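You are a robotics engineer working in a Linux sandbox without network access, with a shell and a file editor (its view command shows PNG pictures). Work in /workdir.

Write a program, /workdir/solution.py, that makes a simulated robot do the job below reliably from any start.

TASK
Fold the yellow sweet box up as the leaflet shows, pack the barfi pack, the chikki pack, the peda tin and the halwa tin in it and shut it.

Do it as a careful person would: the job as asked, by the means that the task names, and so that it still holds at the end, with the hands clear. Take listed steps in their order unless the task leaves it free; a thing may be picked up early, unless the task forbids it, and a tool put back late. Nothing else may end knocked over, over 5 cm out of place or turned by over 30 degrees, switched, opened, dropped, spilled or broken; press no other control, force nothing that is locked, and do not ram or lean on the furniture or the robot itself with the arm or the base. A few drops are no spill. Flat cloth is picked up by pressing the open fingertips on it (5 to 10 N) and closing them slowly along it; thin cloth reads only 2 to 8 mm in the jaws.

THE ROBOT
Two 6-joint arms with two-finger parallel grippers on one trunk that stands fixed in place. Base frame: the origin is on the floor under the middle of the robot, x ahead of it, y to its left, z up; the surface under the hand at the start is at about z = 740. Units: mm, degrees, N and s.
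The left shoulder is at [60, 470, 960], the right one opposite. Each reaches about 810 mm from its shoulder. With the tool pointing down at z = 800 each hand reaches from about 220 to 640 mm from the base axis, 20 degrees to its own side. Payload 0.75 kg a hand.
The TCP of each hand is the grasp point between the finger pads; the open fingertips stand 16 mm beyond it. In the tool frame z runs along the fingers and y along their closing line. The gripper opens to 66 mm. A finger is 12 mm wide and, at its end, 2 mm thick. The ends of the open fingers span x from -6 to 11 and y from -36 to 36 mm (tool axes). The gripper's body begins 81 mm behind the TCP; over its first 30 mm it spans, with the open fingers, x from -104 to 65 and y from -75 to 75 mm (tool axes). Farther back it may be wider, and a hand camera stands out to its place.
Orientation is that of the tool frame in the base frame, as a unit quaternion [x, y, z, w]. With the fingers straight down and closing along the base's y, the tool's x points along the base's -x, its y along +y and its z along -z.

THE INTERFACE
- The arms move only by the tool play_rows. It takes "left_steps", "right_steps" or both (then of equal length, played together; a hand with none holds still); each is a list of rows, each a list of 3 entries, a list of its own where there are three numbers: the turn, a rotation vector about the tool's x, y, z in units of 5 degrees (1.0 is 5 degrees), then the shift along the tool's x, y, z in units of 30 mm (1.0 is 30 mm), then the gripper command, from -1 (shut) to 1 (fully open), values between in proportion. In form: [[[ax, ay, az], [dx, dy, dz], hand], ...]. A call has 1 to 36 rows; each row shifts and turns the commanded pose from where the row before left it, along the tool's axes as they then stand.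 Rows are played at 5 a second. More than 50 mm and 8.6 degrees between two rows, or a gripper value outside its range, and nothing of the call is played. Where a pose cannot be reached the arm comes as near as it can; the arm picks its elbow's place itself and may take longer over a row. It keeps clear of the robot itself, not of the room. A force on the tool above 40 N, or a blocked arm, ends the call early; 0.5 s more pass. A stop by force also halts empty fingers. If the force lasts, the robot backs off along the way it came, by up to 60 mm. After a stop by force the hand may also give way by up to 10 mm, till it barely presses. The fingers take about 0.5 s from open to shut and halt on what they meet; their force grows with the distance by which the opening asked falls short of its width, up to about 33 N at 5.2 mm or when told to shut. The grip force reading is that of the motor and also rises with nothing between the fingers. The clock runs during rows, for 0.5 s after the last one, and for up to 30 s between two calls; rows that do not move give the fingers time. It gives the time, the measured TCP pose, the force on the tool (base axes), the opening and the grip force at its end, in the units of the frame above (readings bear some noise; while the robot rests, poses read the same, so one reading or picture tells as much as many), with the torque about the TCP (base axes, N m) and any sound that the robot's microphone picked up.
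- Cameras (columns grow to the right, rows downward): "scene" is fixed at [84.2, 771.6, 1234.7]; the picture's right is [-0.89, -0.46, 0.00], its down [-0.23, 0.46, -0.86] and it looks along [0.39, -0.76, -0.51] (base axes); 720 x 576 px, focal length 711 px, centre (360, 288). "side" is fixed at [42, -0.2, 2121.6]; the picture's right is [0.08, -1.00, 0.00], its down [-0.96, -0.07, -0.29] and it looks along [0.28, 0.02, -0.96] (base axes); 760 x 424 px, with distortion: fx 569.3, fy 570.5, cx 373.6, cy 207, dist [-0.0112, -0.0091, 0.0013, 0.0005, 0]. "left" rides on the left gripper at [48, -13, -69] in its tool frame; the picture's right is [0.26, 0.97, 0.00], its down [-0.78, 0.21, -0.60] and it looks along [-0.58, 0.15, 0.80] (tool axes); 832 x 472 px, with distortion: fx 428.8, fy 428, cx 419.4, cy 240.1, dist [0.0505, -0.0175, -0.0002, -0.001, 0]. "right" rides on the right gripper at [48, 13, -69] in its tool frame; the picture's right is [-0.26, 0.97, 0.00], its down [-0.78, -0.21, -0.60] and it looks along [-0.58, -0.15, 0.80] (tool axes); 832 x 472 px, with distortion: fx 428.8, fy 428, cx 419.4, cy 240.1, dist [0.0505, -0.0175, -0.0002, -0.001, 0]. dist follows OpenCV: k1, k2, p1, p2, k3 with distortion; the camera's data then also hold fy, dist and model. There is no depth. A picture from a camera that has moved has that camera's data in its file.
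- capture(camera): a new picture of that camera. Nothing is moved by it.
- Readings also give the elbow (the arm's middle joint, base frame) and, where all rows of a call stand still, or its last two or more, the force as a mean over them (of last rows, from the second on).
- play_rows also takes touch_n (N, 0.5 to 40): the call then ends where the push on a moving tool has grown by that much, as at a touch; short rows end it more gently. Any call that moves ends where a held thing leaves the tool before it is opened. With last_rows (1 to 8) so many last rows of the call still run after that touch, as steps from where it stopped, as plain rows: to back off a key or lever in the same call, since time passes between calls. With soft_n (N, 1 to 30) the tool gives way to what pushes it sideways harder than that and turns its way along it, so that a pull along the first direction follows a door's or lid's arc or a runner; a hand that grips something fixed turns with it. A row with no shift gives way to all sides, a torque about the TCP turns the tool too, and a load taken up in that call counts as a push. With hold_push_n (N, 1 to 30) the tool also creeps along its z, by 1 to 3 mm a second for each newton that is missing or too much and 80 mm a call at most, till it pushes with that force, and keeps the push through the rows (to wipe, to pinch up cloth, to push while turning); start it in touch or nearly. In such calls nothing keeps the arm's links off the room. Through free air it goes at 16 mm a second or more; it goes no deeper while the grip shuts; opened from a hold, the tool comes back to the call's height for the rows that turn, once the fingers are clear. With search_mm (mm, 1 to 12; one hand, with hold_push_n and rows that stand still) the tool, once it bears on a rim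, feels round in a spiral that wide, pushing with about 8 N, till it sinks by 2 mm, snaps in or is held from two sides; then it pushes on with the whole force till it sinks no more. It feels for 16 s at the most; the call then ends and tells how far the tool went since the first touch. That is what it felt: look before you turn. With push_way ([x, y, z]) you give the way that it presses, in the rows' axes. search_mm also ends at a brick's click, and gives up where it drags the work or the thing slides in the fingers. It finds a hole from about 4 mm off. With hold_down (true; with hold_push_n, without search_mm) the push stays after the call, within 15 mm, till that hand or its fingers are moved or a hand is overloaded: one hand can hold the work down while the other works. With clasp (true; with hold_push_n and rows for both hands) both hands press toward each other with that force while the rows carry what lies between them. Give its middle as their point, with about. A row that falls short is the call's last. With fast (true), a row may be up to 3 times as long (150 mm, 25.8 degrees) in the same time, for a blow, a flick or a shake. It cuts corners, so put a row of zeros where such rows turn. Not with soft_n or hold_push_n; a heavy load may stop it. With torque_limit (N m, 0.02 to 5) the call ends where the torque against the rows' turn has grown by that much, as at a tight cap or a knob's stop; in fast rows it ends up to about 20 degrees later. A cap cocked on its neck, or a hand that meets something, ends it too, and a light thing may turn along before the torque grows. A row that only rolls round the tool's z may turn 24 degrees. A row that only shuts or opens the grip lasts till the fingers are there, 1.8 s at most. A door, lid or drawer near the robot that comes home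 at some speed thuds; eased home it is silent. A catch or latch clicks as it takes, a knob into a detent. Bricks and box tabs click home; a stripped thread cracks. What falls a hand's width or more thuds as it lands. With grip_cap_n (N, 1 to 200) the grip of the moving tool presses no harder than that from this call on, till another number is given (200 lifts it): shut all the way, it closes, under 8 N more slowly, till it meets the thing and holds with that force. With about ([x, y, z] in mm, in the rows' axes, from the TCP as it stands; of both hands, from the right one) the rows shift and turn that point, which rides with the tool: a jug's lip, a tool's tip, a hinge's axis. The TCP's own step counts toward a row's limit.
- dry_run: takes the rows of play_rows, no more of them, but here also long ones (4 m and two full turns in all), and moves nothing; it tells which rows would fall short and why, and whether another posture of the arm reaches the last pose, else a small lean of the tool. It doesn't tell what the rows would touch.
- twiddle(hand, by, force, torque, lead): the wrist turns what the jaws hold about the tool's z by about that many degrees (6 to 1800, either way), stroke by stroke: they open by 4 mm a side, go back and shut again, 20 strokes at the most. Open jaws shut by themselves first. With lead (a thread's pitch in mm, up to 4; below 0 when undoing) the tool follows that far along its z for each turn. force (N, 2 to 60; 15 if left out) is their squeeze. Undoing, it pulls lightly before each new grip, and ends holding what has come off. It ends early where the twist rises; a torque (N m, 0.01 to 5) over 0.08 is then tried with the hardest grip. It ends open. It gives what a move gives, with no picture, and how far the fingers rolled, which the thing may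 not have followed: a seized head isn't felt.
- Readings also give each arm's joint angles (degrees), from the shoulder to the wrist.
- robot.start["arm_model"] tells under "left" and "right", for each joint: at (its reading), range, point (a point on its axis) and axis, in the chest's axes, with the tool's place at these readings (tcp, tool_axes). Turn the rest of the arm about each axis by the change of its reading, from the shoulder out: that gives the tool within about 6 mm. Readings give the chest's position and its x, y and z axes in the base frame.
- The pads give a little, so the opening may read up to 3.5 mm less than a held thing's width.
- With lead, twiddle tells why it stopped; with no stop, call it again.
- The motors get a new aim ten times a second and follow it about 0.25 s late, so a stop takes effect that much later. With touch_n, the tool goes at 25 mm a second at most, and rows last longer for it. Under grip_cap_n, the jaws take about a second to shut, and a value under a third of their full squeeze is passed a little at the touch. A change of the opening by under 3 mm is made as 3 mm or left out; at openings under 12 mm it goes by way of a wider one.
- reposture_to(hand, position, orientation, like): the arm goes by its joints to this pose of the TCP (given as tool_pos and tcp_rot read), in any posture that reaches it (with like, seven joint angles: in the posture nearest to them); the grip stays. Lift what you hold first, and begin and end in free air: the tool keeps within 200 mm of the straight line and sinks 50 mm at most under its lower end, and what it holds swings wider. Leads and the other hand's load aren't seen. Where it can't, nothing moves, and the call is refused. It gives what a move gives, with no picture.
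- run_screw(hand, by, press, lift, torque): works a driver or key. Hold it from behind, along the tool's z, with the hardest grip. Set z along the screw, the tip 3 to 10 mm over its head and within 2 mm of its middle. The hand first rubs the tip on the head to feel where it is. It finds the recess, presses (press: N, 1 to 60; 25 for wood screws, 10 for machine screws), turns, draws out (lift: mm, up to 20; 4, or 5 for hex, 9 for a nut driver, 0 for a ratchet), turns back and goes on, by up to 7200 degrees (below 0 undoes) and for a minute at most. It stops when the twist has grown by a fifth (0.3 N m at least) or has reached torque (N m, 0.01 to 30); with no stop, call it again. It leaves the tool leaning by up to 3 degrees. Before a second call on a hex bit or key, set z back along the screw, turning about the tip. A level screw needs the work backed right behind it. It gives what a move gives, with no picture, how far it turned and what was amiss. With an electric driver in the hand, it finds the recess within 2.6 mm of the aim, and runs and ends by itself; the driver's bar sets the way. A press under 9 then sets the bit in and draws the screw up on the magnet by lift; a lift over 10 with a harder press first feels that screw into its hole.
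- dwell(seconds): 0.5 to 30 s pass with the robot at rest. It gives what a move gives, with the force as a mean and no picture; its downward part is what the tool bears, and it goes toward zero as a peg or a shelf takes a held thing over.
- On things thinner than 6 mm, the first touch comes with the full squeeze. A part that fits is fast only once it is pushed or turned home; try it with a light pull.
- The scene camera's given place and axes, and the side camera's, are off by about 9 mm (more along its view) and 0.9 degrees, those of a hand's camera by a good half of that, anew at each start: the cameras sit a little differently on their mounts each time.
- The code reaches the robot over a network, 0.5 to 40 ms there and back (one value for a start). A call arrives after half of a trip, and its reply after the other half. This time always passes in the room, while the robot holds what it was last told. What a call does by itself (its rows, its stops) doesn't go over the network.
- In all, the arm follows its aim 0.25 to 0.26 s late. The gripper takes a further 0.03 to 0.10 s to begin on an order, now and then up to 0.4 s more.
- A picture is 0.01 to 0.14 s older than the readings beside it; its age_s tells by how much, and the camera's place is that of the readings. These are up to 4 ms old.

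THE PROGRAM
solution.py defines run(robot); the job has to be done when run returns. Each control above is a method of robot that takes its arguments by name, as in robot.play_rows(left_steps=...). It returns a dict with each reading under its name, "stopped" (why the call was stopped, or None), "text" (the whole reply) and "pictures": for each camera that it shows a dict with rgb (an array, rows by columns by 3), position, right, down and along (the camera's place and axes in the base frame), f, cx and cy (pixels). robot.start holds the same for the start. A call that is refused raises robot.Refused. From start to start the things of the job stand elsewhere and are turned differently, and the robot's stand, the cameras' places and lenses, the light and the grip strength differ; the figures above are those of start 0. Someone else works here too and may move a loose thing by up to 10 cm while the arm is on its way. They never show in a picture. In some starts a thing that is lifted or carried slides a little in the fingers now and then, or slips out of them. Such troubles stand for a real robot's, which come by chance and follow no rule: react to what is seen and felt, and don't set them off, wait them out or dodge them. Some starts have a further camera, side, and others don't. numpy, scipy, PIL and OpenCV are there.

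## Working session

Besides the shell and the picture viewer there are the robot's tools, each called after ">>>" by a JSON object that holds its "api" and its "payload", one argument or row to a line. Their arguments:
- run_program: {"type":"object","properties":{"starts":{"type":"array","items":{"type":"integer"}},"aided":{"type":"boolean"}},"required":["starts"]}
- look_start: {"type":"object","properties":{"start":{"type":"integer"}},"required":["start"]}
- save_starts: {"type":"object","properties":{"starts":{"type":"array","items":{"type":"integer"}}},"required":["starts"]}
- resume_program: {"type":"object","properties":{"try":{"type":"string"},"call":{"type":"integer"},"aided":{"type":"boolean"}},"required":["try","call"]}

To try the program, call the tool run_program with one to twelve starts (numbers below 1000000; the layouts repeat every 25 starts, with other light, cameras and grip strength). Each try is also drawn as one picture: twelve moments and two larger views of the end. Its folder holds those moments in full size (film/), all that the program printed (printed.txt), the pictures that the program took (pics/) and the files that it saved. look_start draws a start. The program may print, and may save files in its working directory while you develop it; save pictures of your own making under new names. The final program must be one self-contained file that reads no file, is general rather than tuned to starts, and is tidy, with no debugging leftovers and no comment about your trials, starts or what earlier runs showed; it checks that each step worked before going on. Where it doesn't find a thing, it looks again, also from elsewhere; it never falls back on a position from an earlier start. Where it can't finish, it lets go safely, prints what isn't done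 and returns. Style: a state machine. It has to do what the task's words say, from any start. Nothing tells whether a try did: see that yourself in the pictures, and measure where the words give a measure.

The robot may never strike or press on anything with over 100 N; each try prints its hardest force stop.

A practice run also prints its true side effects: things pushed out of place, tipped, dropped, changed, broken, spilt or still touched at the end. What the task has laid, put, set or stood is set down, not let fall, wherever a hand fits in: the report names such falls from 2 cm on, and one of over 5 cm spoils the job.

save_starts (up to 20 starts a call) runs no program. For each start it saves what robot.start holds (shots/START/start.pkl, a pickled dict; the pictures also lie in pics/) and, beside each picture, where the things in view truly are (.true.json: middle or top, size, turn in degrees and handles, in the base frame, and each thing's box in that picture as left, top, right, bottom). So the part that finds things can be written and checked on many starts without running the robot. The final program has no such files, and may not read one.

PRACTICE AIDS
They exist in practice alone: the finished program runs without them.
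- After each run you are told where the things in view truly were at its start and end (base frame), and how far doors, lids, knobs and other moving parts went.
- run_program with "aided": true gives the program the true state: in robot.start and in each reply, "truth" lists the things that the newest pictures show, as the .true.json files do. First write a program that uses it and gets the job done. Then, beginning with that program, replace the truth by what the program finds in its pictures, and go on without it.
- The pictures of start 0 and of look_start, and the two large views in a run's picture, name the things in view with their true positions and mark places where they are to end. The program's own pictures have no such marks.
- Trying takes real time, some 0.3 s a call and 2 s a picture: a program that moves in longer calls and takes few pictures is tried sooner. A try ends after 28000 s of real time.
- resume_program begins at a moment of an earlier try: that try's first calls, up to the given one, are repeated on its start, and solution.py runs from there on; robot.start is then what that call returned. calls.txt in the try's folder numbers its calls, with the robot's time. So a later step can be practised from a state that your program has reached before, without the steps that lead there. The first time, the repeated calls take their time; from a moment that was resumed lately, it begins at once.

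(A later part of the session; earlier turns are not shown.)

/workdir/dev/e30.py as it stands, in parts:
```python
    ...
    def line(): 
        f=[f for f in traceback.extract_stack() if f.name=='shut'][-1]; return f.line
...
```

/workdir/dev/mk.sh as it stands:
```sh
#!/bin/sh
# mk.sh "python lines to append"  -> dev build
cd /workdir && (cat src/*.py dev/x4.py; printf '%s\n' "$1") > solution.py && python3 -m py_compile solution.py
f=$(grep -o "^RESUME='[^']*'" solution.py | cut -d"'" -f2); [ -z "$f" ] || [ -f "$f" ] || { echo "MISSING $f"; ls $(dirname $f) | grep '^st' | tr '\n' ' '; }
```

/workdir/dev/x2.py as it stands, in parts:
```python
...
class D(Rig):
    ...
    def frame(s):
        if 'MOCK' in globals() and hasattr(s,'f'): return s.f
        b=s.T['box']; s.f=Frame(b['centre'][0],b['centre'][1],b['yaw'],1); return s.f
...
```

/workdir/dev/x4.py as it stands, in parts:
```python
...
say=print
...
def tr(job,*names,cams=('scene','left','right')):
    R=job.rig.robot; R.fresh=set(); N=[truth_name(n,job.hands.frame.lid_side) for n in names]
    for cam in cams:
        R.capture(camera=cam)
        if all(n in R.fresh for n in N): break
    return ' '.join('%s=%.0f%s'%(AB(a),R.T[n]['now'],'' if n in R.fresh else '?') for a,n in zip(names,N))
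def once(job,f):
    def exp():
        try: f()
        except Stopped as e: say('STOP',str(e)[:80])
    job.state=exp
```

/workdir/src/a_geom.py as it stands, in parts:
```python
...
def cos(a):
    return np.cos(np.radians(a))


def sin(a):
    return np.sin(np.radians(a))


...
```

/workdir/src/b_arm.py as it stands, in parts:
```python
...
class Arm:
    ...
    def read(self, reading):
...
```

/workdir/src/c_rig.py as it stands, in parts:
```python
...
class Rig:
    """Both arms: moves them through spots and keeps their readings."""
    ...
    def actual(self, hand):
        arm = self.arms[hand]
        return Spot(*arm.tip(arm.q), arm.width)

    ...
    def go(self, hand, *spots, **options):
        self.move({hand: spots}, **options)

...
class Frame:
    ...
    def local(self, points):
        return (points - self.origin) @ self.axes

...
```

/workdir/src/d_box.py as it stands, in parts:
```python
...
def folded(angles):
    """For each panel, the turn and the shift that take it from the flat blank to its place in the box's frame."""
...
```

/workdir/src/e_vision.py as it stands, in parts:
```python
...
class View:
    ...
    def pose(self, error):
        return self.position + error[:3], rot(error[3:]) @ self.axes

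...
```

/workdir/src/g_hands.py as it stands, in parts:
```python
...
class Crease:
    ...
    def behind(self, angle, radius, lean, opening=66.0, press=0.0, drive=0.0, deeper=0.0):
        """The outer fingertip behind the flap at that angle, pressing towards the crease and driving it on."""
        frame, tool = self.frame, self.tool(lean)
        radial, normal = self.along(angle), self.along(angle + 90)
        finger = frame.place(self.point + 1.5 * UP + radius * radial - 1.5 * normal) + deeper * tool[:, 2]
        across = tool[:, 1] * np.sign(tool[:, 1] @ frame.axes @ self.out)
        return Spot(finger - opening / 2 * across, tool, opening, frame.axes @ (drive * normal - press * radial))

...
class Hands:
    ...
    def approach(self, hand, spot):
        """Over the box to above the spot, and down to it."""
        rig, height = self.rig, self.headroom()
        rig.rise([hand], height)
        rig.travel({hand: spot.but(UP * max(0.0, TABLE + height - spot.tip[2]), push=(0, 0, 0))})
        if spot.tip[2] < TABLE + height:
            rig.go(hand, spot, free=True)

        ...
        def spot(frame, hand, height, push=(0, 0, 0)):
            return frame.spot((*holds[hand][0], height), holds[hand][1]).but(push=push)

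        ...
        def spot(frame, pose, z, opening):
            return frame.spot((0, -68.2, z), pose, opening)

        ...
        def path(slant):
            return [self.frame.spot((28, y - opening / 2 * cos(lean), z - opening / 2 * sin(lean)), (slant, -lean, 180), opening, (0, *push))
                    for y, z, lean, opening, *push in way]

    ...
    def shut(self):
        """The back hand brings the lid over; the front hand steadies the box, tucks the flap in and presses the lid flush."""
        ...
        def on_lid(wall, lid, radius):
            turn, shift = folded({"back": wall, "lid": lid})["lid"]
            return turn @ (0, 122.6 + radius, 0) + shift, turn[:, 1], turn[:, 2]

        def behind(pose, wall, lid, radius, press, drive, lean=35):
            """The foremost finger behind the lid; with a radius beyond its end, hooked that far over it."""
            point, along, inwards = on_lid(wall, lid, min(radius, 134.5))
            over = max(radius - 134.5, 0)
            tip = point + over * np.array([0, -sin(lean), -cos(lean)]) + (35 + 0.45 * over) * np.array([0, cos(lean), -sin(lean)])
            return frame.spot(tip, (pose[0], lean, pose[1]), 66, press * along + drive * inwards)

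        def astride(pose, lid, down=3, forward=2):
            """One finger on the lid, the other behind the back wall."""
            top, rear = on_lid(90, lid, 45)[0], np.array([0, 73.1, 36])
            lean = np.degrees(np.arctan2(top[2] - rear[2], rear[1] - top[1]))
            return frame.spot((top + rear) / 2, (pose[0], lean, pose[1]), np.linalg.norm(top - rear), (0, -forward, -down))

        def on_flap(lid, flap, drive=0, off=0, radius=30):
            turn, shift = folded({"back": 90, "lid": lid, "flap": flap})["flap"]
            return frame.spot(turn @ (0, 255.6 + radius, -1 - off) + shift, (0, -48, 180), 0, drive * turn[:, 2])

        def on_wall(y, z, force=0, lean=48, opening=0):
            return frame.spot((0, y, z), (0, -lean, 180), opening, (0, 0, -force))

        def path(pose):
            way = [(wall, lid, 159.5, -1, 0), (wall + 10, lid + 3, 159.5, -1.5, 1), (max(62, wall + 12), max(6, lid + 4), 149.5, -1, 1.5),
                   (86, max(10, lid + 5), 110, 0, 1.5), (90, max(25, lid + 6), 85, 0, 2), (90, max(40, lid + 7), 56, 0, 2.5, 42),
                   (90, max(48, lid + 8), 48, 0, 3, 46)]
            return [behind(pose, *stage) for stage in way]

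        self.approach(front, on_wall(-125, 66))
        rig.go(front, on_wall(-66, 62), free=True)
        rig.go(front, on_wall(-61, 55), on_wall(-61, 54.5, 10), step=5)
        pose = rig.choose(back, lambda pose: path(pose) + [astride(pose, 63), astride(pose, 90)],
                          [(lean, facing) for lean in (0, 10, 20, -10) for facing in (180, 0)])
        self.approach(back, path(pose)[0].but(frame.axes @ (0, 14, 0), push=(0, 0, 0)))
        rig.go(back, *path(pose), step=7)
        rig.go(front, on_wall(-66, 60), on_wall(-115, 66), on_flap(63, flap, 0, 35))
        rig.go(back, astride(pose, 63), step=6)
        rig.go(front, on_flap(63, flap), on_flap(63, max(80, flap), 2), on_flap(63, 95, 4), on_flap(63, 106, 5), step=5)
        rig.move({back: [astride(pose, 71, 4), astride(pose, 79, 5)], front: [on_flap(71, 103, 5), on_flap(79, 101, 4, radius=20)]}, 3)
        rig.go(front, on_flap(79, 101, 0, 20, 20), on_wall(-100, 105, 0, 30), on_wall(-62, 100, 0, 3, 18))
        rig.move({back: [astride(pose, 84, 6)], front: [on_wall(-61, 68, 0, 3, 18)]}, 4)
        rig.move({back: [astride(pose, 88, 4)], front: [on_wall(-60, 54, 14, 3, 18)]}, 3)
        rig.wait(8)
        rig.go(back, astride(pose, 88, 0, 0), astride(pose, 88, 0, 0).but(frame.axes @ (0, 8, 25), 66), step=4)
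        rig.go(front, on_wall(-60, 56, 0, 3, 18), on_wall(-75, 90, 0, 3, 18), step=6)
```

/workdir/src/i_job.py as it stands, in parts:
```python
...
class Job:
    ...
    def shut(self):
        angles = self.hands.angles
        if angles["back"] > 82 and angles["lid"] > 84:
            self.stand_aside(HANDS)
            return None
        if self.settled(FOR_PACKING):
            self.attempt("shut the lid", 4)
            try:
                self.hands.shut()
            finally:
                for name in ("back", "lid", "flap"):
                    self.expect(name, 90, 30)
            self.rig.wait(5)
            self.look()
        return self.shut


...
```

View /workdir/runs/086_start8/film.png

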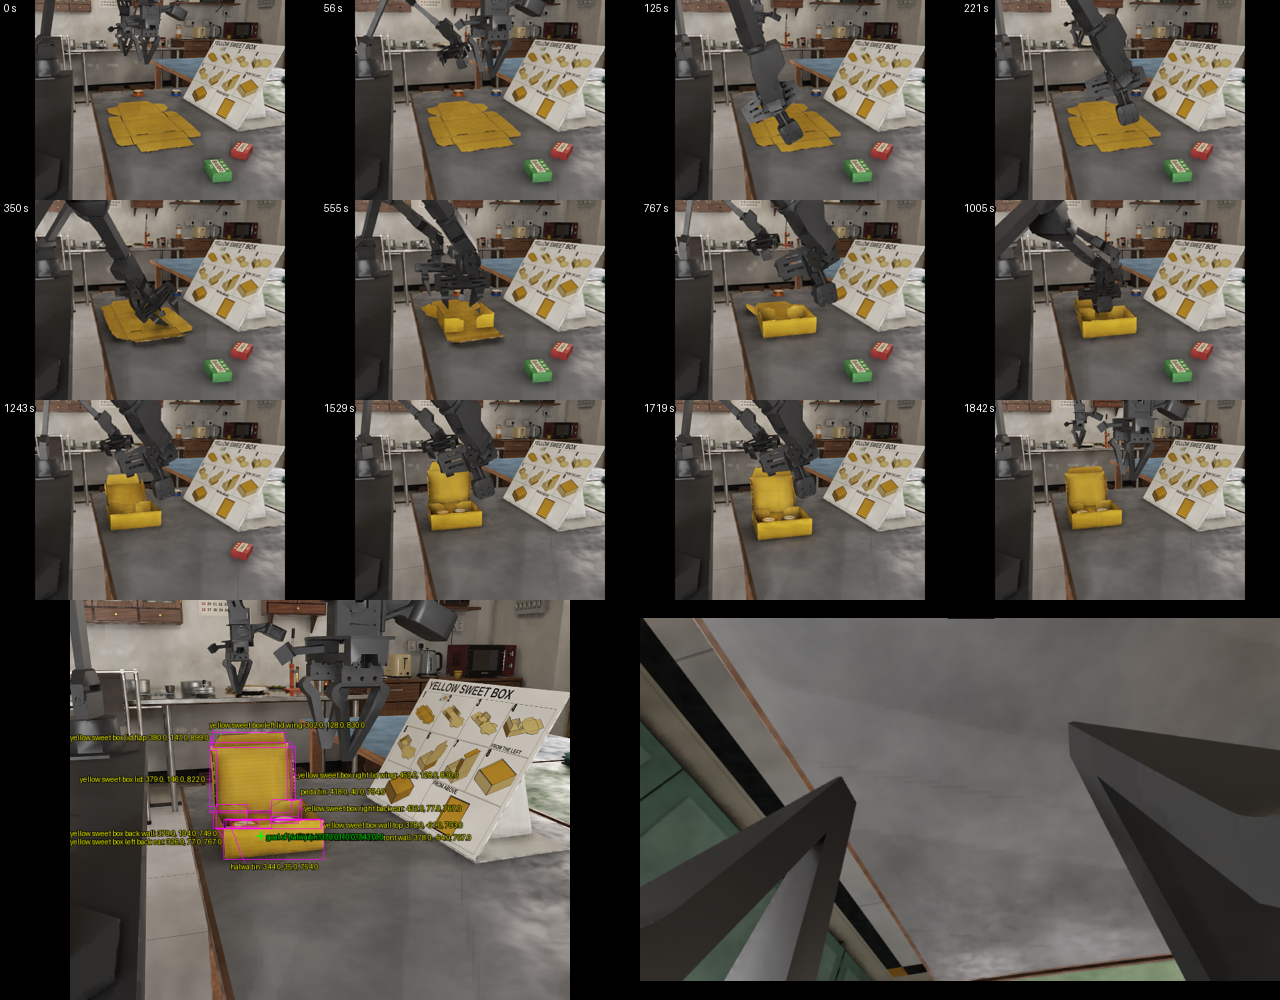

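```bash
cd /workdir; python3 - <<'E'
p='src/g_hands.py'; s=open(p).read()
s=s.replace('''        def behind(pose, wall, lid, radius, press, drive, lean=35):''','''        def behind(pose, wall, lid, radius, press, drive, lean=35, opening=66):''')
s=s.replace('''            tip = point + over * np.array([0, -sin(lean), -cos(lean)]) + (35 + 0.45 * over) * np.array([0, cos(lean), -sin(lean)])
            return frame.spot(tip, (pose[0], lean, pose[1]), 66, press * along + drive * inwards)
''','''            tip = point - over * np.array([0, sin(lean), cos(lean)]) + (opening / 2 + 2 + 0.45 * over) * np.array([0, cos(lean), -sin(lean)])
            return frame.spot(tip, (pose[0], lean, pose[1]), opening, press * along + drive * inwards)
''')
s=s.replace('''        def astride(pose, lid, down=3, forward=2):''','''        def astride(pose, lid, down=3, forward=2, radius=45):''')
s=s.replace('''            top, rear = on_lid(90, lid, 45)[0], np.array([0, 73.1, 36])''','''            top, rear = on_lid(90, lid, radius)[0], np.array([0, 73.1, 36])''')
old=s[s.index('        def path(pose):\n            way = [(wall, lid, 159.5'):s.index('        self.approach(front, on_wall(-125, 66))')]
new='''        def path(pose):
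            """A lid that is creased already would fold further instead of raising the wall, unless pushed near its crease."""
            if lid < 20:
                way = [(wall + 10, lid + 3, 159.5, -1.5, 1), (max(62, wall + 12), max(6, lid + 4), 149.5, -1, 1.5),
                       (86, max(10, lid + 5), 110, 0, 1.5), (90, 25, 85, 0, 2), (90, 40, 56, 0, 2.5, 42), (90, 48, 48, 0, 3, 46)]
                return [behind(pose, *stage) for stage in [(wall, lid, 159.5, -1, 0)] + way]
            upright = max(wall, 92 - lid)
            way = [(wall, lid, 150, 0, 0), (upright, lid, 134, 0, 0), (upright, lid, 14, 0, 0, 35, 40),
                   ((upright + 90) / 2, lid, 12, 1, 3, 40, 34), (90, max(lid, 45), 12, 0, 4, 50, 30)]
            return [behind(pose, *stage) for stage in way] + [astride(pose, 55, 1, 3, 18)]

'''
s=s.replace(old,new)
s=s.replace('''on_wall(-115, 66), on_flap(63, flap, 0, 35))''','''on_wall(-115, 66), on_flap(63, flap, 0, 35, 60), on_flap(63, flap, 0, 30))''')
s=s.replace('''        rig.go(front, on_flap(63, flap), on_flap(63, max(80, flap), 2), on_flap(63, 95, 4),''','''        rig.go(front, on_flap(63, flap), on_flap(63, max(60, flap), 1), on_flap(63, max(80, flap), 2), on_flap(63, 95, 4),''')
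open(p,'w').write(s)
p='src/i_job.py'; s=open(p).read()
s=s.replace('''        if angles["back"] > 82 and angles["lid"] > 84:''','''        if angles["back"] > 84 and angles["back"] + angles["lid"] > 176:''')
open(p,'w').write(s)
E
ls runs/086_start8 | grep ^st | tr '\n' ' '; head -3 runs/086_start8/calls.txt; tail -2 runs/086_start8/calls.txt
sh dev/mk.sh "RESUME='/workdir/runs/086_start8/st650.pkl'
LOUD=1; STRICT=0"
```

```text
st578.pkl st602.pkl st613.pkl st639.pkl st650.pkl st677.pkl st688.pkl st713.pkl st723.pkl 1 4.6 s play_rows
2 5.3 s reposture_to
3 6.1 s reposture_to
723 1837.1 s capture
724 1841.9 s play_rows
```

>>> {"api": "resume_program", "payload": {
  "try": "086_start8",
  "call": 650,
  "aided": true
}}

```text
start 8: the program ran to its end; ended at 1795 s after 55 calls; force stops 0; side effects: none; picture: runs/087_start8/film.png
truly, at the start (base frame, mm): yellow sweet box middle [423.0, -68.0, 741.0], turned 0.0 degrees; barfi pack middle [489.0, -401.0, 751.0], turned -99.0 degrees; yellow sweet box inside top [423.0, -66.0, 743.0], turned 0.0 degrees; chikki pack middle [600.0, -330.0, 750.0], turned 40.0 degrees; peda tin middle [649.0, 301.0, 751.0], turned 93.0 degrees; halwa tin middle [472.0, 346.0, 751.0], turned -29.0 degrees; yellow sweet box lid flap middle [422.0, 209.0, 741.0], turned to 0.0 degrees (shut 90.0, open 0.0); yellow sweet box lid middle [422.0, 121.0, 741.0], turned to 0.0 degrees (shut 90.0, open 0.0); yellow sweet box left lid wing middle [326.0, 124.0, 741.0], turned to 0.0 degrees (shut 90.0, open 0.0); yellow sweet box front wall middle [423.0, -165.0, 741.0], turned to -0.0 degrees (shut 90.0, open 0.0); yellow sweet box wall top middle [423.0, -194.0, 741.0], turned to -0.0 degrees (shut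 90.0, open 0.0); yellow sweet box left front ear middle [316.0, -166.0, 741.0], turned to -0.0 degrees (shut 90.0, open 0.0); yellow sweet box inner wall middle [423.0, -223.0, 741.0], turned to -0.0 degrees (shut 90.0, open 0.0); yellow sweet box left side middle [316.0, -68.0, 741.0], turned to -0.0 degrees (shut 90.0, open 0.0); yellow sweet box right lid wing middle [519.0, 125.0, 741.0], turned to 0.0 degrees (shut 90.0, open 0.0); yellow sweet box back wall middle [423.0, 29.0, 741.0], turned to -0.0 degrees (shut 90.0, open 0.0)
truly, at the end (base frame, mm): yellow sweet box middle [386.0, 13.0, 741.0], turned -1.0 degrees; barfi pack middle [423.0, -3.0, 754.0], turned 179.0 degrees; yellow sweet box inside top [386.0, 15.0, 743.0], turned -1.0 degrees; chikki pack middle [352.0, -3.0, 753.0], turned -1.0 degrees; peda tin middle [420.0, 46.0, 754.0], turned 157.0 degrees; halwa tin middle [354.0, 47.0, 754.0], turned -28.0 degrees; yellow sweet box lid middle [388.0, 101.0, 844.0], turned to 56.6 degrees (shut 90.0, open 0.0); yellow sweet box lid flap middle [387.0, 71.0, 924.0], turned to 24.9 degrees (shut 90.0, open 0.0); yellow sweet box left lid wing middle [310.0, 84.0, 842.0], turned to 89.3 degrees (shut 90.0, open 0.0); yellow sweet box right lid wing middle [463.0, 80.0, 842.0], turned to 93.4 degrees (shut 90.0, open 0.0); yellow sweet box back wall middle [388.0, 102.0, 761.0], turned to 48.5 degrees (shut 90.0, open 0.0); yellow sweet box left back ear middle [334.0, 83.0, 767.0], turned to 88.2 degrees (shut 90.0, open 0.0); yellow sweet box right back ear middle [441.0, 81.0, 767.0], turned to 88.2 degrees (shut 90.0, open 0.0); yellow sweet box wall top middle [385.0, -55.0, 793.0], turned to 87.3 degrees (shut 90.0, open 0.0); yellow sweet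 box front wall middle [384.0, -59.0, 767.0], turned to 89.4 degrees (shut 90.0, open 0.0); yellow sweet box inner wall middle [385.0, -51.0, 768.0], turned to 91.9 degrees (shut 90.0, open 0.0)
truly, parts that move: yellow sweet box lid flap turns from 90 (shut) to 0 (open) degrees: 0 at the start, 0 to 80.7 on the way, 24.9 at the end; yellow sweet box lid turns from 90 (shut) to 0 (open) degrees: 0 at the start, -1.3 to 99.8 on the way, 56.6 at the end; yellow sweet box left lid wing turns from 90 (shut) to 0 (open) degrees: 0 at the start, 0 to 91.5 on the way, 89.3 at the end; yellow sweet box front wall turns from 90 (shut) to 0 (open) degrees: -0 at the start, -0 to 90.5 on the way, 89.4 at the end; yellow sweet box wall top turns from 90 (shut) to 0 (open) degrees: -0 at the start, -0 to 91.8 on the way, 87.3 at the end; yellow sweet box left front ear turns from 90 (shut) to 0 (open) degrees: -0 at the start, -0 to -0 on the way, -0 at the end; yellow sweet box inner wall turns from 90 (shut) to 0 (open) degrees: -0 at the start, -0 to 91.9 on the way, 91.9 at the end; yellow sweet box left side turns from 90 (shut) to 0 (open) degrees: -0 at the start, -0 to 89.4 on the way, 89.2 at the end
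650 == shut t=1650
677 look 0.99 [380 17 -0] e-4.1,5.6,0.7 fr=90(89) to=90(87) in=90(92) ba=47(48) li=57(57) fl=25(25) fs=87(89) ffe=88 fbe=85(88) fw=93(93) ns=86(89) nfe=88 nbe=86(88) nw=86(89)
703 look 0.99 [382 19 -1] e-4.4,5.6,0.4
! TROUBLE could not shut the lid
```

```bash
cd /workdir; cat > dev/e31.py <<'E'
LOUD=1; STRICT=0
def prepare(job):
    move=Rig.move; k=[0]
    def mv(s,paths,*a,**kw):
        move(s,paths,*a,**kw)
        F=[f for f in traceback.extract_stack() if f.name in('shut','approach','look')]
        if F and F[-1].name=='shut':
            k[0]+=1; say(k[0],F[-1].line[:50],tr(job,'back','lid','flap'),*[(job.hands.frame.local(s.actual(h).tip)).round() for h in paths])
    Rig.move=mv
    def f(): job.hands.shut(); say(tr(job,'back','lid','flap'))
    once(job,f)
E
sh dev/mk.sh "RESUME='/workdir/runs/086_start8/st650.pkl'
$(cat dev/e31.py)"
```

```text
(no output)
```

>>> {"api": "resume_program", "payload": {
  "try": "086_start8",
  "call": 650,
  "aided": true
}}

```text
start 8: the program ran to its end; ended at 1708 s after 37 calls; force stops 0; side effects: sweet box flap is still touched; picture: runs/088_start8/film.png
truly, at the start (base frame, mm): yellow sweet box middle [423.0, -68.0, 741.0], turned 0.0 degrees; barfi pack middle [489.0, -401.0, 751.0], turned -99.0 degrees; yellow sweet box inside top [423.0, -66.0, 743.0], turned 0.0 degrees; chikki pack middle [600.0, -330.0, 750.0], turned 40.0 degrees; peda tin middle [649.0, 301.0, 751.0], turned 93.0 degrees; halwa tin middle [472.0, 346.0, 751.0], turned -29.0 degrees; yellow sweet box lid flap middle [422.0, 209.0, 741.0], turned to 0.0 degrees (shut 90.0, open 0.0); yellow sweet box lid middle [422.0, 121.0, 741.0], turned to 0.0 degrees (shut 90.0, open 0.0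); yellow sweet box left lid wing middle [326.0, 124.0, 741.0], turned to 0.0 degrees (shut 90.0, open 0.0); yellow sweet box front wall middle [423.0, -165.0, 741.0], turned to -0.0 degrees (shut 90.0, open 0.0); yellow sweet box wall top middle [423.0, -194.0, 741.0], turned to -0.0 degrees (shut 90.0, open 0.0); yellow sweet box left front ear middle [316.0, -166.0, 741.0], turned to -0.0 degrees (shut 90.0, open 0.0); yellow sweet box inner wall middle [423.0, -223.0, 741.0], turned to -0.0 degrees (shut 90.0, open 0.0); yellow sweet box left side middle [316.0, -68.0, 741.0], turned to -0.0 degrees (shut 90.0, open 0.0); yellow sweet box right lid wing middle [519.0, 125.0, 741.0], turned to 0.0 degrees (shut 90.0, open 0.0); yellow sweet box back wall middle [423.0, 29.0, 741.0], turned to -0.0 degrees (shut 90.0, open 0.0)
truly, at the end (base frame, mm): yellow sweet box middle [379.0, -6.0, 741.0], turned -1.0 degrees; barfi pack middle [416.0, -22.0, 754.0], turned 180.0 degrees; yellow sweet box inside top [379.0, -4.0, 743.0], turned -1.0 degrees; chikki pack middle [345.0, -22.0, 753.0], turned -1.0 degrees; peda tin middle [413.0, 26.0, 754.0], turned 157.0 degrees; halwa tin middle [347.0, 27.0, 754.0], turned -28.0 degrees; yellow sweet box lid flap middle [378.0, -81.0, 827.0], turned to -18.0 degrees (shut 90.0, open 0.0); yellow sweet box wall top middle [378.0, -75.0, 793.0], turned to 87.5 degrees (shut 90.0, open 0.0); yellow sweet box back wall middle [380.0, 67.0, 767.0], turned to 86.6 degrees (shut 90.0, open 0.0); yellow sweet box lid middle [379.0, 3.0, 805.0], turned to 82.6 degrees (shut 90.0, open 0.0); yellow sweet box inner wall middle [378.0, -71.0, 768.0], turned to 91.7 degrees (shut 90.0, open 0.0); yellow sweet box front wall middle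 [378.0, -78.0, 767.0], turned to 89.4 degrees (shut 90.0, open 0.0); yellow sweet box left back ear middle [327.0, 63.0, 767.0], turned to 89.4 degrees (shut 90.0, open 0.0); yellow sweet box right back ear middle [433.0, 62.0, 767.0], turned to 89.4 degrees (shut 90.0, open 0.0); yellow sweet box right front ear middle [431.0, -75.0, 767.0], turned to 89.6 degrees (shut 90.0, open 0.0); yellow sweet box left front ear middle [326.0, -74.0, 767.0], turned to 89.6 degrees (shut 90.0, open 0.0)
truly, parts that move: yellow sweet box lid flap turns from 90 (shut) to 0 (open) degrees: 0 at the start, -67.2 to 38.1 on the way, -18 at the end; yellow sweet box lid turns from 90 (shut) to 0 (open) degrees: 0 at the start, 0 to 95.6 on the way, 82.6 at the end; yellow sweet box left lid wing turns from 90 (shut) to 0 (open) degrees: 0 at the start, 0 to 89.8 on the way, 89.5 at the end; yellow sweet box front wall turns from 90 (shut) to 0 (open) degrees: -0 at the start, -0 to 90.5 on the way, 89.4 at the end; yellow sweet box wall top turns from 90 (shut) to 0 (open) degrees: -0 at the start, -0 to 88.5 on the way, 87.5 at the end; yellow sweet box left front ear turns from 90 (shut) to 0 (open) degrees: -0 at the start, -0 to 90 on the way, 89.6 at the end; yellow sweet box inner wall turns from 90 (shut) to 0 (open) degrees: -0 at the start, -0 to 91.7 on the way, 91.7 at the end; yellow sweet box left side turns from 90 (shut) to 0 (open) degrees: -0 at the start, -0 to 89.2 on the way, 89.2 at the end
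650 == shut t=1650
650 == exp t=1650
1 rig.go(front, on_wall(-66, 62), free=True) ba=23? li=56 fl=37 [ -3. -67.  61.]
2 rig.go(front, on_wall(-61, 55), on_wall(-61, 54.5, ba=23? li=56 fl=37 [ -0. -62.  54.]
3 rig.go(back, *path(pose), step=7) ba=84 li=66 fl=36 [-3. 67. 48.]
4 rig.go(front, on_wall(-66, 60), on_wall(-115, 66), ba=84 li=65 fl=36 [  0. -84. 137.]
5 rig.go(back, astride(pose, 63), step=6) ba=85 li=70 fl=36 [-4. 54. 53.]
6 rig.go(front, on_flap(63, flap), on_flap(63, max(6 ba=86 li=80 fl=38 [  3. -55.  86.]
7 rig.move({back: [astride(pose, 71, 4), astride(pos ba=87 li=89 fl=29 [-4. 52. 43.] [ -1. -56.  62.]
8 rig.go(front, on_flap(79, 101, 0, 20, 20), on_wall ba=87 li=87 fl=25 [  1. -60. 100.]
9 rig.move({back: [astride(pose, 84, 6)], front: [on ba=88 li=89 fl=25 [-4. 51. 43.] [  0. -61.  68.]
10 rig.move({back: [astride(pose, 88, 4)], front: [on ba=88 li=95 fl=-61 [-4. 50. 42.] [ -1. -60.  48.]
11 rig.go(back, astride(pose, 88, 0, 0), astride(pose ba=88 li=96 fl=-67 [-3. 56. 70.]
12 rig.go(front, on_wall(-60, 56, 0, 3, 18), on_wall( ba=87 li=83 fl=-18 [  2. -72.  87.]
ba=87 li=83 fl=-18
DONE 687 t=1708 {'bring the box to its place of work': 5, 'prise up the far side': 2, 'prise up the far wing': 2, 'fold the far wing': 4, 'pack the chikki pack': 2, 'shut the lid': 2}
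```

```bash
cd /workdir; python3 - <<'E'
p='src/g_hands.py'; s=open(p).read()
s=s.replace('''        def on_wall(y, z, force=0, lean=48, opening=0):''','''        def past_edge(flap, drive=0, off=0):
            """The finger's side against the flap's edge, so that it doesn't push the lid down."""
            turn, shift = folded({"back": 90, "lid": 63, "flap": flap})["flap"]
            return frame.spot(turn @ (0, 297.8, 0) + shift - (0, 1 + off, 10), (0, -28, 180), 0, (0, drive, 0))

        def on_wall(y, z, force=0, lean=48, opening=0):''')
old=s[s.index('        rig.go(front, on_wall(-66, 60), on_wall(-115, 66)'):s.index('        rig.move({back: [astride(pose, 71, 4)')]
new='''        rig.go(front, on_wall(-66, 60), on_wall(-115, 66), past_edge(flap, 0, 30))
        rig.go(back, astride(pose, 63), step=6)
        rig.go(front, past_edge(flap), *[past_edge(angle, 2) for angle in np.linspace(flap, 100, 5)[1:]], on_flap(63, 106, 5), step=5)
'''
s=s.replace(old,new)
open(p,'w').write(s)
E
sh dev/mk.sh ""; for s in 0 13; do python3 dev/mock.py $s | tail -5; done
sh dev/mk.sh "RESUME='/workdir/runs/086_start8/st650.pkl'
$(cat dev/e31.py)"
```

```text
pick put_by peda tin [728. 275.] [641.6 300.2]
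DONE 374 t=0 {'bring the box to its place of work': 3, 'pack the peda tin': 2}
pick put_by chikki pack [ 358. -345.] [ 400. -390.]
DONE 381 t=0 {'bring the box to its place of work': 3}
```

>>> {"api": "resume_program", "payload": {
  "try": "086_start8",
  "call": 650,
  "aided": true
}}

```text
start 8: the program ran to its end; ended at 1709 s after 37 calls; force stops 0; side effects: sweet box lid is still touched; picture: runs/089_start8/film.png
truly, at the start (base frame, mm): yellow sweet box middle [423.0, -68.0, 741.0], turned 0.0 degrees; barfi pack middle [489.0, -401.0, 751.0], turned -99.0 degrees; yellow sweet box inside top [423.0, -66.0, 743.0], turned 0.0 degrees; chikki pack middle [600.0, -330.0, 750.0], turned 40.0 degrees; peda tin middle [649.0, 301.0, 751.0], turned 93.0 degrees; halwa tin middle [472.0, 346.0, 751.0], turned -29.0 degrees; yellow sweet box lid flap middle [422.0, 209.0, 741.0], turned to 0.0 degrees (shut 90.0, open 0.0); yellow sweet box lid middle [422.0, 121.0, 741.0], turned to 0.0 degrees (shut 90.0, open 0.0); yellow sweet box left lid wing middle [326.0, 124.0, 741.0], turned to 0.0 degrees (shut 90.0, open 0.0); yellow sweet box front wall middle [423.0, -165.0, 741.0], turned to -0.0 degrees (shut 90.0, open 0.0); yellow sweet box wall top middle [423.0, -194.0, 741.0], turned to -0.0 degrees (shut 90.0, open 0.0); yellow sweet box left front ear middle [316.0, -166.0, 741.0], turned to -0.0 degrees (shut 90.0, open 0.0); yellow sweet box inner wall middle [423.0, -223.0, 741.0], turned to -0.0 degrees (shut 90.0, open 0.0); yellow sweet box left side middle [316.0, -68.0, 741.0], turned to -0.0 degrees (shut 90.0, open 0.0); yellow sweet box right lid wing middle [519.0, 125.0, 741.0], turned to 0.0 degrees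 (shut 90.0, open 0.0); yellow sweet box back wall middle [423.0, 29.0, 741.0], turned to -0.0 degrees (shut 90.0, open 0.0)
truly, at the end (base frame, mm): yellow sweet box middle [386.0, 18.0, 741.0], turned -2.0 degrees; barfi pack middle [422.0, 1.0, 754.0], turned 179.0 degrees; yellow sweet box inside top [386.0, 19.0, 743.0], turned -2.0 degrees; chikki pack middle [351.0, 1.0, 753.0], turned -2.0 degrees; peda tin middle [420.0, 49.0, 754.0], turned 156.0 degrees; halwa tin middle [354.0, 51.0, 754.0], turned -29.0 degrees; yellow sweet box lid middle [386.0, 35.0, 823.0], turned to 68.3 degrees (shut 90.0, open 0.0); yellow sweet box wall top middle [384.0, -51.0, 793.0], turned to 88.5 degrees (shut 90.0, open 0.0); yellow sweet box lid flap middle [384.0, -23.0, 875.0], turned to -64.7 degrees (shut 90.0, open 0.0); yellow sweet box back wall middle [388.0, 92.0, 767.0], turned to 84.3 degrees (shut 90.0, open 0.0); yellow sweet box left back ear middle [335.0, 88.0, 767.0], turned to 89.3 degrees (shut 90.0, open 0.0); yellow sweet box front wall middle [384.0, -54.0, 767.0], turned to 89.4 degrees (shut 90.0, open 0.0); yellow sweet box inner wall middle [384.0, -47.0, 768.0], turned to 90.7 degrees (shut 90.0, open 0.0); yellow sweet box left lid wing middle [309.0, 26.0, 807.0], turned to 89.6 degrees (shut 90.0, open 0.0); yellow sweet box right back ear middle [441.0, 85.0, 767.0], turned to 89.3 degrees (shut 90.0, open 0.0); yellow sweet box left front ear middle [331.0, -49.0, 767.0], turned to 89.6 degrees (shut 90.0, open 0.0)
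truly, parts that move: yellow sweet box lid flap turns from 90 (shut) to 0 (open) degrees: 0 at the start, -110.3 to 92.7 on the way, -64.7 at the end; yellow sweet box lid turns from 90 (shut) to 0 (open) degrees: 0 at the start, 0 to 95.7 on the way, 68.3 at the end; yellow sweet box left lid wing turns from 90 (shut) to 0 (open) degrees: 0 at the start, 0 to 89.8 on the way, 89.6 at the end; yellow sweet box front wall turns from 90 (shut) to 0 (open) degrees: -0 at the start, -0 to 90.5 on the way, 89.4 at the end; yellow sweet box wall top turns from 90 (shut) to 0 (open) degrees: -0 at the start, -0 to 90.1 on the way, 88.5 at the end; yellow sweet box left front ear turns from 90 (shut) to 0 (open) degrees: -0 at the start, -0 to 90.1 on the way, 89.6 at the end; yellow sweet box inner wall turns from 90 (shut) to 0 (open) degrees: -0 at the start, -0 to 91.7 on the way, 90.7 at the end; yellow sweet box left side turns from 90 (shut) to 0 (open) degrees: -0 at the start, -0 to 89.2 on the way, 89.2 at the end
650 == shut t=1650
650 == exp t=1650
1 rig.go(front, on_wall(-66, 62), free=True) ba=23? li=56 fl=37 [ -3. -67.  63.]
2 rig.go(front, on_wall(-61, 55), on_wall(-61, 54.5, ba=23? li=56 fl=37 [ -1. -62.  54.]
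3 rig.go(back, *path(pose), step=7) ba=83 li=63 fl=36 [-1. 68. 49.]
4 rig.go(front, on_wall(-66, 60), on_wall(-115, 66), ba=83 li=63 fl=36 [   3. -121.   95.]
5 rig.go(back, astride(pose, 63), step=6) ba=85 li=70 fl=36 [-3. 54. 53.]
6 rig.go(front, past_edge(flap), *[past_edge(angle,  ba=84 li=62 fl=93 [  5. -57.  78.]
7 rig.move({back: [astride(pose, 71, 4), astride(pos ba=88 li=68 fl=92 [ 1. 48. 57.] [  5. -67.  54.]
8 rig.go(front, on_flap(79, 101, 0, 20, 20), on_wall ba=87 li=87 fl=-91 [  8. -66. 100.]
9 rig.move({back: [astride(pose, 84, 6)], front: [on ba=88 li=96 fl=-103 [-5. 53. 41.] [  6. -65.  70.]
10 rig.move({back: [astride(pose, 88, 4)], front: [on ba=88 li=96 fl=-110 [-4. 54. 41.] [  4. -68.  51.]
11 rig.go(back, astride(pose, 88, 0, 0), astride(pose ba=88 li=96 fl=-110 [-3. 56. 72.]
12 rig.go(front, on_wall(-60, 56, 0, 3, 18), on_wall( ba=84 li=68 fl=-65 [  2. -74.  87.]
ba=84 li=68 fl=-65
DONE 687 t=1709 {'bring the box to its place of work': 5, 'prise up the far side': 2, 'prise up the far wing': 2, 'fold the far wing': 4, 'pack the chikki pack': 2, 'shut the lid': 2}
```

```bash
cd /workdir; python3 - <<'E'
p='src/g_hands.py'; s=open(p).read()
old=s[s.index('        rig.go(front, past_edge(flap), *['):s.index('        rig.move({back: [astride(pose, 84, 6)]')]
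new='''        rig.go(front, past_edge(flap), *[past_edge(angle, 2) for angle in np.linspace(flap, 105, 5)[1:]], step=5)
        rig.move({back: [astride(pose, 71, 5), astride(pose, 79, 6)], front: [on_wall(-51, 57, 0, 30), on_wall(-55, 57, 0, 34)]}, 3)
        rig.go(front, on_wall(-80, 60, 0, 34), on_wall(-100, 105, 0, 30), on_wall(-62, 100, 0, 3, 18))
'''
s=s.replace(old,new)
open(p,'w').write(s)
E
sh dev/mk.sh "RESUME='/workdir/runs/086_start8/st650.pkl'
$(cat dev/e31.py)"
```

```text
(no output)
```

>>> {"api": "resume_program", "payload": {
  "try": "086_start8",
  "call": 650,
  "aided": true
}}

```text
start 8: the program ran to its end; ended at 1706 s after 37 calls; force stops 0; side effects: none; picture: runs/090_start8/film.png
truly, at the start (base frame, mm): yellow sweet box middle [423.0, -68.0, 741.0], turned 0.0 degrees; barfi pack middle [489.0, -401.0, 751.0], turned -99.0 degrees; yellow sweet box inside top [423.0, -66.0, 743.0], turned 0.0 degrees; chikki pack middle [600.0, -330.0, 750.0], turned 40.0 degrees; peda tin middle [649.0, 301.0, 751.0], turned 93.0 degrees; halwa tin middle [472.0, 346.0, 751.0], turned -29.0 degrees; yellow sweet box lid flap middle [422.0, 209.0, 741.0], turned to 0.0 degrees (shut 90.0, open 0.0); yellow sweet box lid middle [422.0, 121.0, 741.0], turned to 0.0 degrees (shut 90.0, open 0.0); yellow sweet box left lid wing middle [326.0, 124.0, 741.0], turned to 0.0 degrees (shut 90.0, open 0.0); yellow sweet box front wall middle [423.0, -165.0, 741.0], turned to -0.0 degrees (shut 90.0, open 0.0); yellow sweet box wall top middle [423.0, -194.0, 741.0], turned to -0.0 degrees (shut 90.0, open 0.0); yellow sweet box left front ear middle [316.0, -166.0, 741.0], turned to -0.0 degrees (shut 90.0, open 0.0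); yellow sweet box inner wall middle [423.0, -223.0, 741.0], turned to -0.0 degrees (shut 90.0, open 0.0); yellow sweet box left side middle [316.0, -68.0, 741.0], turned to -0.0 degrees (shut 90.0, open 0.0); yellow sweet box right lid wing middle [519.0, 125.0, 741.0], turned to 0.0 degrees (shut 90.0, open 0.0); yellow sweet box back wall middle [423.0, 29.0, 741.0], turned to -0.0 degrees (shut 90.0, open 0.0)
truly, at the end (base frame, mm): yellow sweet box middle [382.0, 5.0, 741.0], turned -1.0 degrees; barfi pack middle [418.0, -11.0, 754.0], turned 179.0 degrees; yellow sweet box inside top [382.0, 6.0, 743.0], turned -1.0 degrees; chikki pack middle [348.0, -11.0, 753.0], turned -1.0 degrees; peda tin middle [416.0, 36.0, 754.0], turned 157.0 degrees; halwa tin middle [350.0, 38.0, 754.0], turned -28.0 degrees; yellow sweet box wall top middle [381.0, -64.0, 793.0], turned to 87.4 degrees (shut 90.0, open 0.0); yellow sweet box back wall middle [384.0, 77.0, 767.0], turned to 87.5 degrees (shut 90.0, open 0.0); yellow sweet box lid middle [382.0, 12.0, 793.0], turned to 92.3 degrees (shut 90.0, open 0.0); yellow sweet box lid flap middle [381.0, -56.0, 772.0], turned to 87.1 degrees (shut 90.0, open 0.0); yellow sweet box left back ear middle [330.0, 74.0, 767.0], turned to 89.4 degrees (shut 90.0, open 0.0); yellow sweet box inner wall middle [381.0, -60.0, 768.0], turned to 92.0 degrees (shut 90.0, open 0.0); yellow sweet box front wall middle [381.0, -67.0, 767.0], turned to 89.5 degrees (shut 90.0, open 0.0); yellow sweet box right back ear middle [437.0, 72.0, 767.0], turned to 89.4 degrees (shut 90.0, open 0.0); yellow sweet box right front ear middle [433.0, -65.0, 767.0], turned to 89.6 degrees (shut 90.0, open 0.0); yellow sweet box left front ear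 middle [328.0, -63.0, 767.0], turned to 89.6 degrees (shut 90.0, open 0.0)
truly, parts that move: yellow sweet box lid flap turns from 90 (shut) to 0 (open) degrees: 0 at the start, 0 to 104.6 on the way, 87.1 at the end; yellow sweet box lid turns from 90 (shut) to 0 (open) degrees: 0 at the start, 0 to 92.4 on the way, 92.3 at the end; yellow sweet box left lid wing turns from 90 (shut) to 0 (open) degrees: 0 at the start, 0 to 89.8 on the way, 89.5 at the end; yellow sweet box front wall turns from 90 (shut) to 0 (open) degrees: -0 at the start, -0 to 90.5 on the way, 89.5 at the end; yellow sweet box wall top turns from 90 (shut) to 0 (open) degrees: -0 at the start, -0 to 88.9 on the way, 87.4 at the end; yellow sweet box left front ear turns from 90 (shut) to 0 (open) degrees: -0 at the start, -0 to 90 on the way, 89.6 at the end; yellow sweet box inner wall turns from 90 (shut) to 0 (open) degrees: -0 at the start, -0 to 92 on the way, 92 at the end; yellow sweet box left side turns from 90 (shut) to 0 (open) degrees: -0 at the start, -0 to 89.2 on the way, 89.2 at the end
650 == shut t=1650
650 == exp t=1650
1 rig.go(front, on_wall(-66, 62), free=True) ba=23? li=56 fl=37 [ -3. -67.  61.]
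2 rig.go(front, on_wall(-61, 55), on_wall(-61, 54.5, ba=23? li=56 fl=37 [ -1. -62.  53.]
3 rig.go(back, *path(pose), step=7) ba=83 li=64 fl=36 [-1. 68. 50.]
4 rig.go(front, on_wall(-66, 60), on_wall(-115, 66), ba=83 li=64 fl=36 [   2. -121.   96.]
5 rig.go(back, astride(pose, 63), step=6) ba=85 li=70 fl=36 [-4. 54. 53.]
6 rig.go(front, past_edge(flap), *[past_edge(angle,  ba=84 li=68 fl=98 [  2. -60.  61.]
7 rig.move({back: [astride(pose, 71, 5), astride(pos ba=86 li=82 fl=105 [-2. 50. 49.] [  4. -60.  51.]
8 rig.go(front, on_wall(-80, 60, 0, 34), on_wall(-10 ba=87 li=84 fl=93 [ -1. -61.  99.]
9 rig.move({back: [astride(pose, 84, 6)], front: [on ba=87 li=89 fl=90 [-3. 51. 45.] [  0. -60.  68.]
10 rig.move({back: [astride(pose, 88, 4)], front: [on ba=88 li=92 fl=87 [-4. 50. 44.] [ -2. -62.  54.]
11 rig.go(back, astride(pose, 88, 0, 0), astride(pose ba=88 li=92 fl=87 [-4. 56. 72.]
12 rig.go(front, on_wall(-60, 56, 0, 3, 18), on_wall( ba=88 li=92 fl=87 [  2. -72.  88.]
ba=88 li=92 fl=87
DONE 687 t=1706 {'bring the box to its place of work': 5, 'prise up the far side': 2, 'prise up the far wing': 2, 'fold the far wing': 4, 'pack the chikki pack': 2, 'shut the lid': 2}
```

```bash
cd /workdir; grep "== shut" runs/084_start*/trace.txt; sh dev/mk.sh "RESUME='/workdir/runs/084_start8/st578.pkl'
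$(cat dev/e31.py)"
```

```text
runs/084_start13/trace.txt:562 == shut t=1413
runs/084_start3/trace.txt:635 == shut t=1538
runs/084_start5/trace.txt:672 == shut t=1598
runs/084_start6/trace.txt:571 == shut t=1392
runs/084_start8/trace.txt:578 == shut t=1462
```

>>> {"api": "resume_program", "payload": {
  "try": "084_start8",
  "call": 578,
  "aided": true
}}

```text
start 8: the program ran to its end; ended at 1520 s after 36 calls; force stops 0; side effects: none; picture: runs/091_start8/film.png
truly, at the start (base frame, mm): yellow sweet box middle [423.0, -68.0, 741.0], turned 0.0 degrees; barfi pack middle [489.0, -401.0, 751.0], turned -99.0 degrees; yellow sweet box inside top [423.0, -66.0, 743.0], turned 0.0 degrees; chikki pack middle [600.0, -330.0, 750.0], turned 40.0 degrees; peda tin middle [649.0, 301.0, 751.0], turned 93.0 degrees; halwa tin middle [472.0, 346.0, 751.0], turned -29.0 degrees; yellow sweet box lid flap middle [422.0, 209.0, 741.0], turned to 0.0 degrees (shut 90.0, open 0.0); yellow sweet box lid middle [422.0, 121.0, 741.0], turned to 0.0 degrees (shut 90.0, open 0.0); yellow sweet box left lid wing middle [326.0, 124.0, 741.0], turned to 0.0 degrees (shut 90.0, open 0.0); yellow sweet box front wall middle [423.0, -165.0, 741.0], turned to -0.0 degrees (shut 90.0, open 0.0); yellow sweet box wall top middle [423.0, -194.0, 741.0], turned to -0.0 degrees (shut 90.0, open 0.0); yellow sweet box left front ear middle [316.0, -166.0, 741.0], turned to -0.0 degrees (shut 90.0, open 0.0); yellow sweet box inner wall middle [423.0, -223.0, 741.0], turned to -0.0 degrees (shut 90.0, open 0.0); yellow sweet box left side middle [316.0, -68.0, 741.0], turned to -0.0 degrees (shut 90.0, open 0.0); yellow sweet box right lid wing middle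 [519.0, 125.0, 741.0], turned to 0.0 degrees (shut 90.0, open 0.0); yellow sweet box back wall middle [423.0, 29.0, 741.0], turned to -0.0 degrees (shut 90.0, open 0.0)
truly, at the end (base frame, mm): yellow sweet box middle [379.0, -6.0, 741.0], turned -2.0 degrees; barfi pack middle [415.0, -23.0, 754.0], turned 179.0 degrees; yellow sweet box inside top [379.0, -5.0, 743.0], turned -2.0 degrees; chikki pack middle [345.0, -24.0, 753.0], turned -2.0 degrees; peda tin middle [412.0, 34.0, 754.0], turned 156.0 degrees; halwa tin middle [348.0, 32.0, 754.0], turned -29.0 degrees; yellow sweet box wall top middle [377.0, -75.0, 792.0], turned to 92.0 degrees (shut 90.0, open 0.0); yellow sweet box back wall middle [381.0, 66.0, 767.0], turned to 87.6 degrees (shut 90.0, open 0.0); yellow sweet box lid flap middle [377.0, -67.0, 770.0], turned to 86.2 degrees (shut 90.0, open 0.0); yellow sweet box left back ear middle [328.0, 63.0, 767.0], turned to 89.4 degrees (shut 90.0, open 0.0); yellow sweet box lid middle [379.0, 1.0, 791.0], turned to 93.2 degrees (shut 90.0, open 0.0); yellow sweet box front wall middle [377.0, -78.0, 767.0], turned to 89.4 degrees (shut 90.0, open 0.0); yellow sweet box inner wall middle [377.0, -71.0, 767.0], turned to 87.4 degrees (shut 90.0, open 0.0); yellow sweet box right back ear middle [434.0, 61.0, 767.0], turned to 89.4 degrees (shut 90.0, open 0.0); yellow sweet box left lid wing middle [302.0, 0.0, 772.0], turned to 91.5 degrees (shut 90.0, open 0.0); yellow sweet box left side middle [297.0, -4.0, 767.0], turned to 89.6 degrees (shut 90.0, open 0.0)
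truly, parts that move: yellow sweet box lid flap turns from 90 (shut) to 0 (open) degrees: 0 at the start, 0 to 115.4 on the way, 86.2 at the end; yellow sweet box lid turns from 90 (shut) to 0 (open) degrees: 0 at the start, -1.3 to 93.3 on the way, 93.2 at the end; yellow sweet box left lid wing turns from 90 (shut) to 0 (open) degrees: 0 at the start, 0 to 91.5 on the way, 91.5 at the end; yellow sweet box front wall turns from 90 (shut) to 0 (open) degrees: -0 at the start, -0 to 90.6 on the way, 89.4 at the end; yellow sweet box wall top turns from 90 (shut) to 0 (open) degrees: -0 at the start, -0 to 92 on the way, 92 at the end; yellow sweet box left front ear turns from 90 (shut) to 0 (open) degrees: -0 at the start, -0 to -0 on the way, -0 at the end; yellow sweet box inner wall turns from 90 (shut) to 0 (open) degrees: -0 at the start, -0 to 87.4 on the way, 87.4 at the end; yellow sweet box left side turns from 90 (shut) to 0 (open) degrees: -0 at the start, -0 to 89.6 on the way, 89.6 at the end
578 == shut t=1462
578 == exp t=1462
1 rig.go(front, on_wall(-66, 62), free=True) ba=27 li=-1 fl=58? [ -1. -66.  61.]
2 rig.go(front, on_wall(-61, 55), on_wall(-61, 54.5, ba=27 li=-1 fl=58? [ -0. -63.  53.]
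3 rig.go(back, *path(pose), step=7) ba=90 li=46 fl=58 [-2. 61. 60.]
4 rig.go(front, on_wall(-66, 60), on_wall(-115, 66), ba=90 li=46 fl=58 [  -0. -117.   79.]
5 rig.go(back, astride(pose, 63), step=6) ba=90 li=58 fl=57 [-1. 55. 53.]
6 rig.go(front, past_edge(flap), *[past_edge(angle,  ba=90 li=57 fl=98 [  1. -64.  60.]
7 rig.move({back: [astride(pose, 71, 5), astride(pos ba=90 li=75 fl=115 [ 2. 51. 49.] [  1. -60.  50.]
8 rig.go(front, on_wall(-80, 60, 0, 34), on_wall(-10 ba=88 li=80 fl=95 [  0. -62. 100.]
9 rig.move({back: [astride(pose, 84, 6)], front: [on ba=87 li=87 fl=91 [ 1. 52. 46.] [  0. -63.  69.]
10 rig.move({back: [astride(pose, 88, 4)], front: [on ba=88 li=92 fl=88 [ 0. 52. 43.] [ -2. -65.  54.]
11 rig.go(back, astride(pose, 88, 0, 0), astride(pose ba=88 li=93 fl=86 [-3. 58. 71.]
12 rig.go(front, on_wall(-60, 56, 0, 3, 18), on_wall( ba=88 li=93 fl=86 [ -1. -75.  86.]
ba=88 li=93 fl=86
DONE 614 t=1520 {'bring the box to its place of work': 3, 'prise up the far side': 2, 'prise up the far wing': 2, 'fold the far wing': 4, 'pack the chikki pack': 2}
```

```bash
cd /workdir; python3 - <<'E'
p='src/g_hands.py'; s=open(p).read()
old=s[s.index('        rig.move({back: [astride(pose, 71, 5)'):s.index('        rig.move({back: [astride(pose, 84, 6)]')]
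new='''        rig.move({back: [astride(pose, 71, 6), astride(pose, 80, 7)], front: [on_wall(-51, 59, 0, 30), on_wall(-56, 59, 0, 34)]}, 3)
        rig.go(front, on_wall(-80, 63, 0, 34), on_wall(-100, 105, 0, 30), on_wall(-62, 100, 0, 3, 18))
'''
s=s.replace(old,new)
old=s[s.index('        def on_flap('):s.index('        def on_wall(')]
new='''        def past_edge(flap, drive=0, off=0):
            """The finger's side against the flap's edge, so that it doesn't push the lid down."""
            turn, shift = folded({"back": 90, "lid": 63, "flap": flap})["flap"]
            return frame.spot(turn @ (0, 297.8, 0) + shift - (0, 1 + off, 10), (0, -28, 180), 0, (0, drive, 0))

'''
s=s.replace(old,new)
open(p,'w').write(s)
E
sh dev/mk.sh ""; python3 dev/mock.py 9
```

```text
pick put_by peda tin [435. 243.] [475. 350.]
DONE 381 t=0 {'bring the box to its place of work': 3}
```

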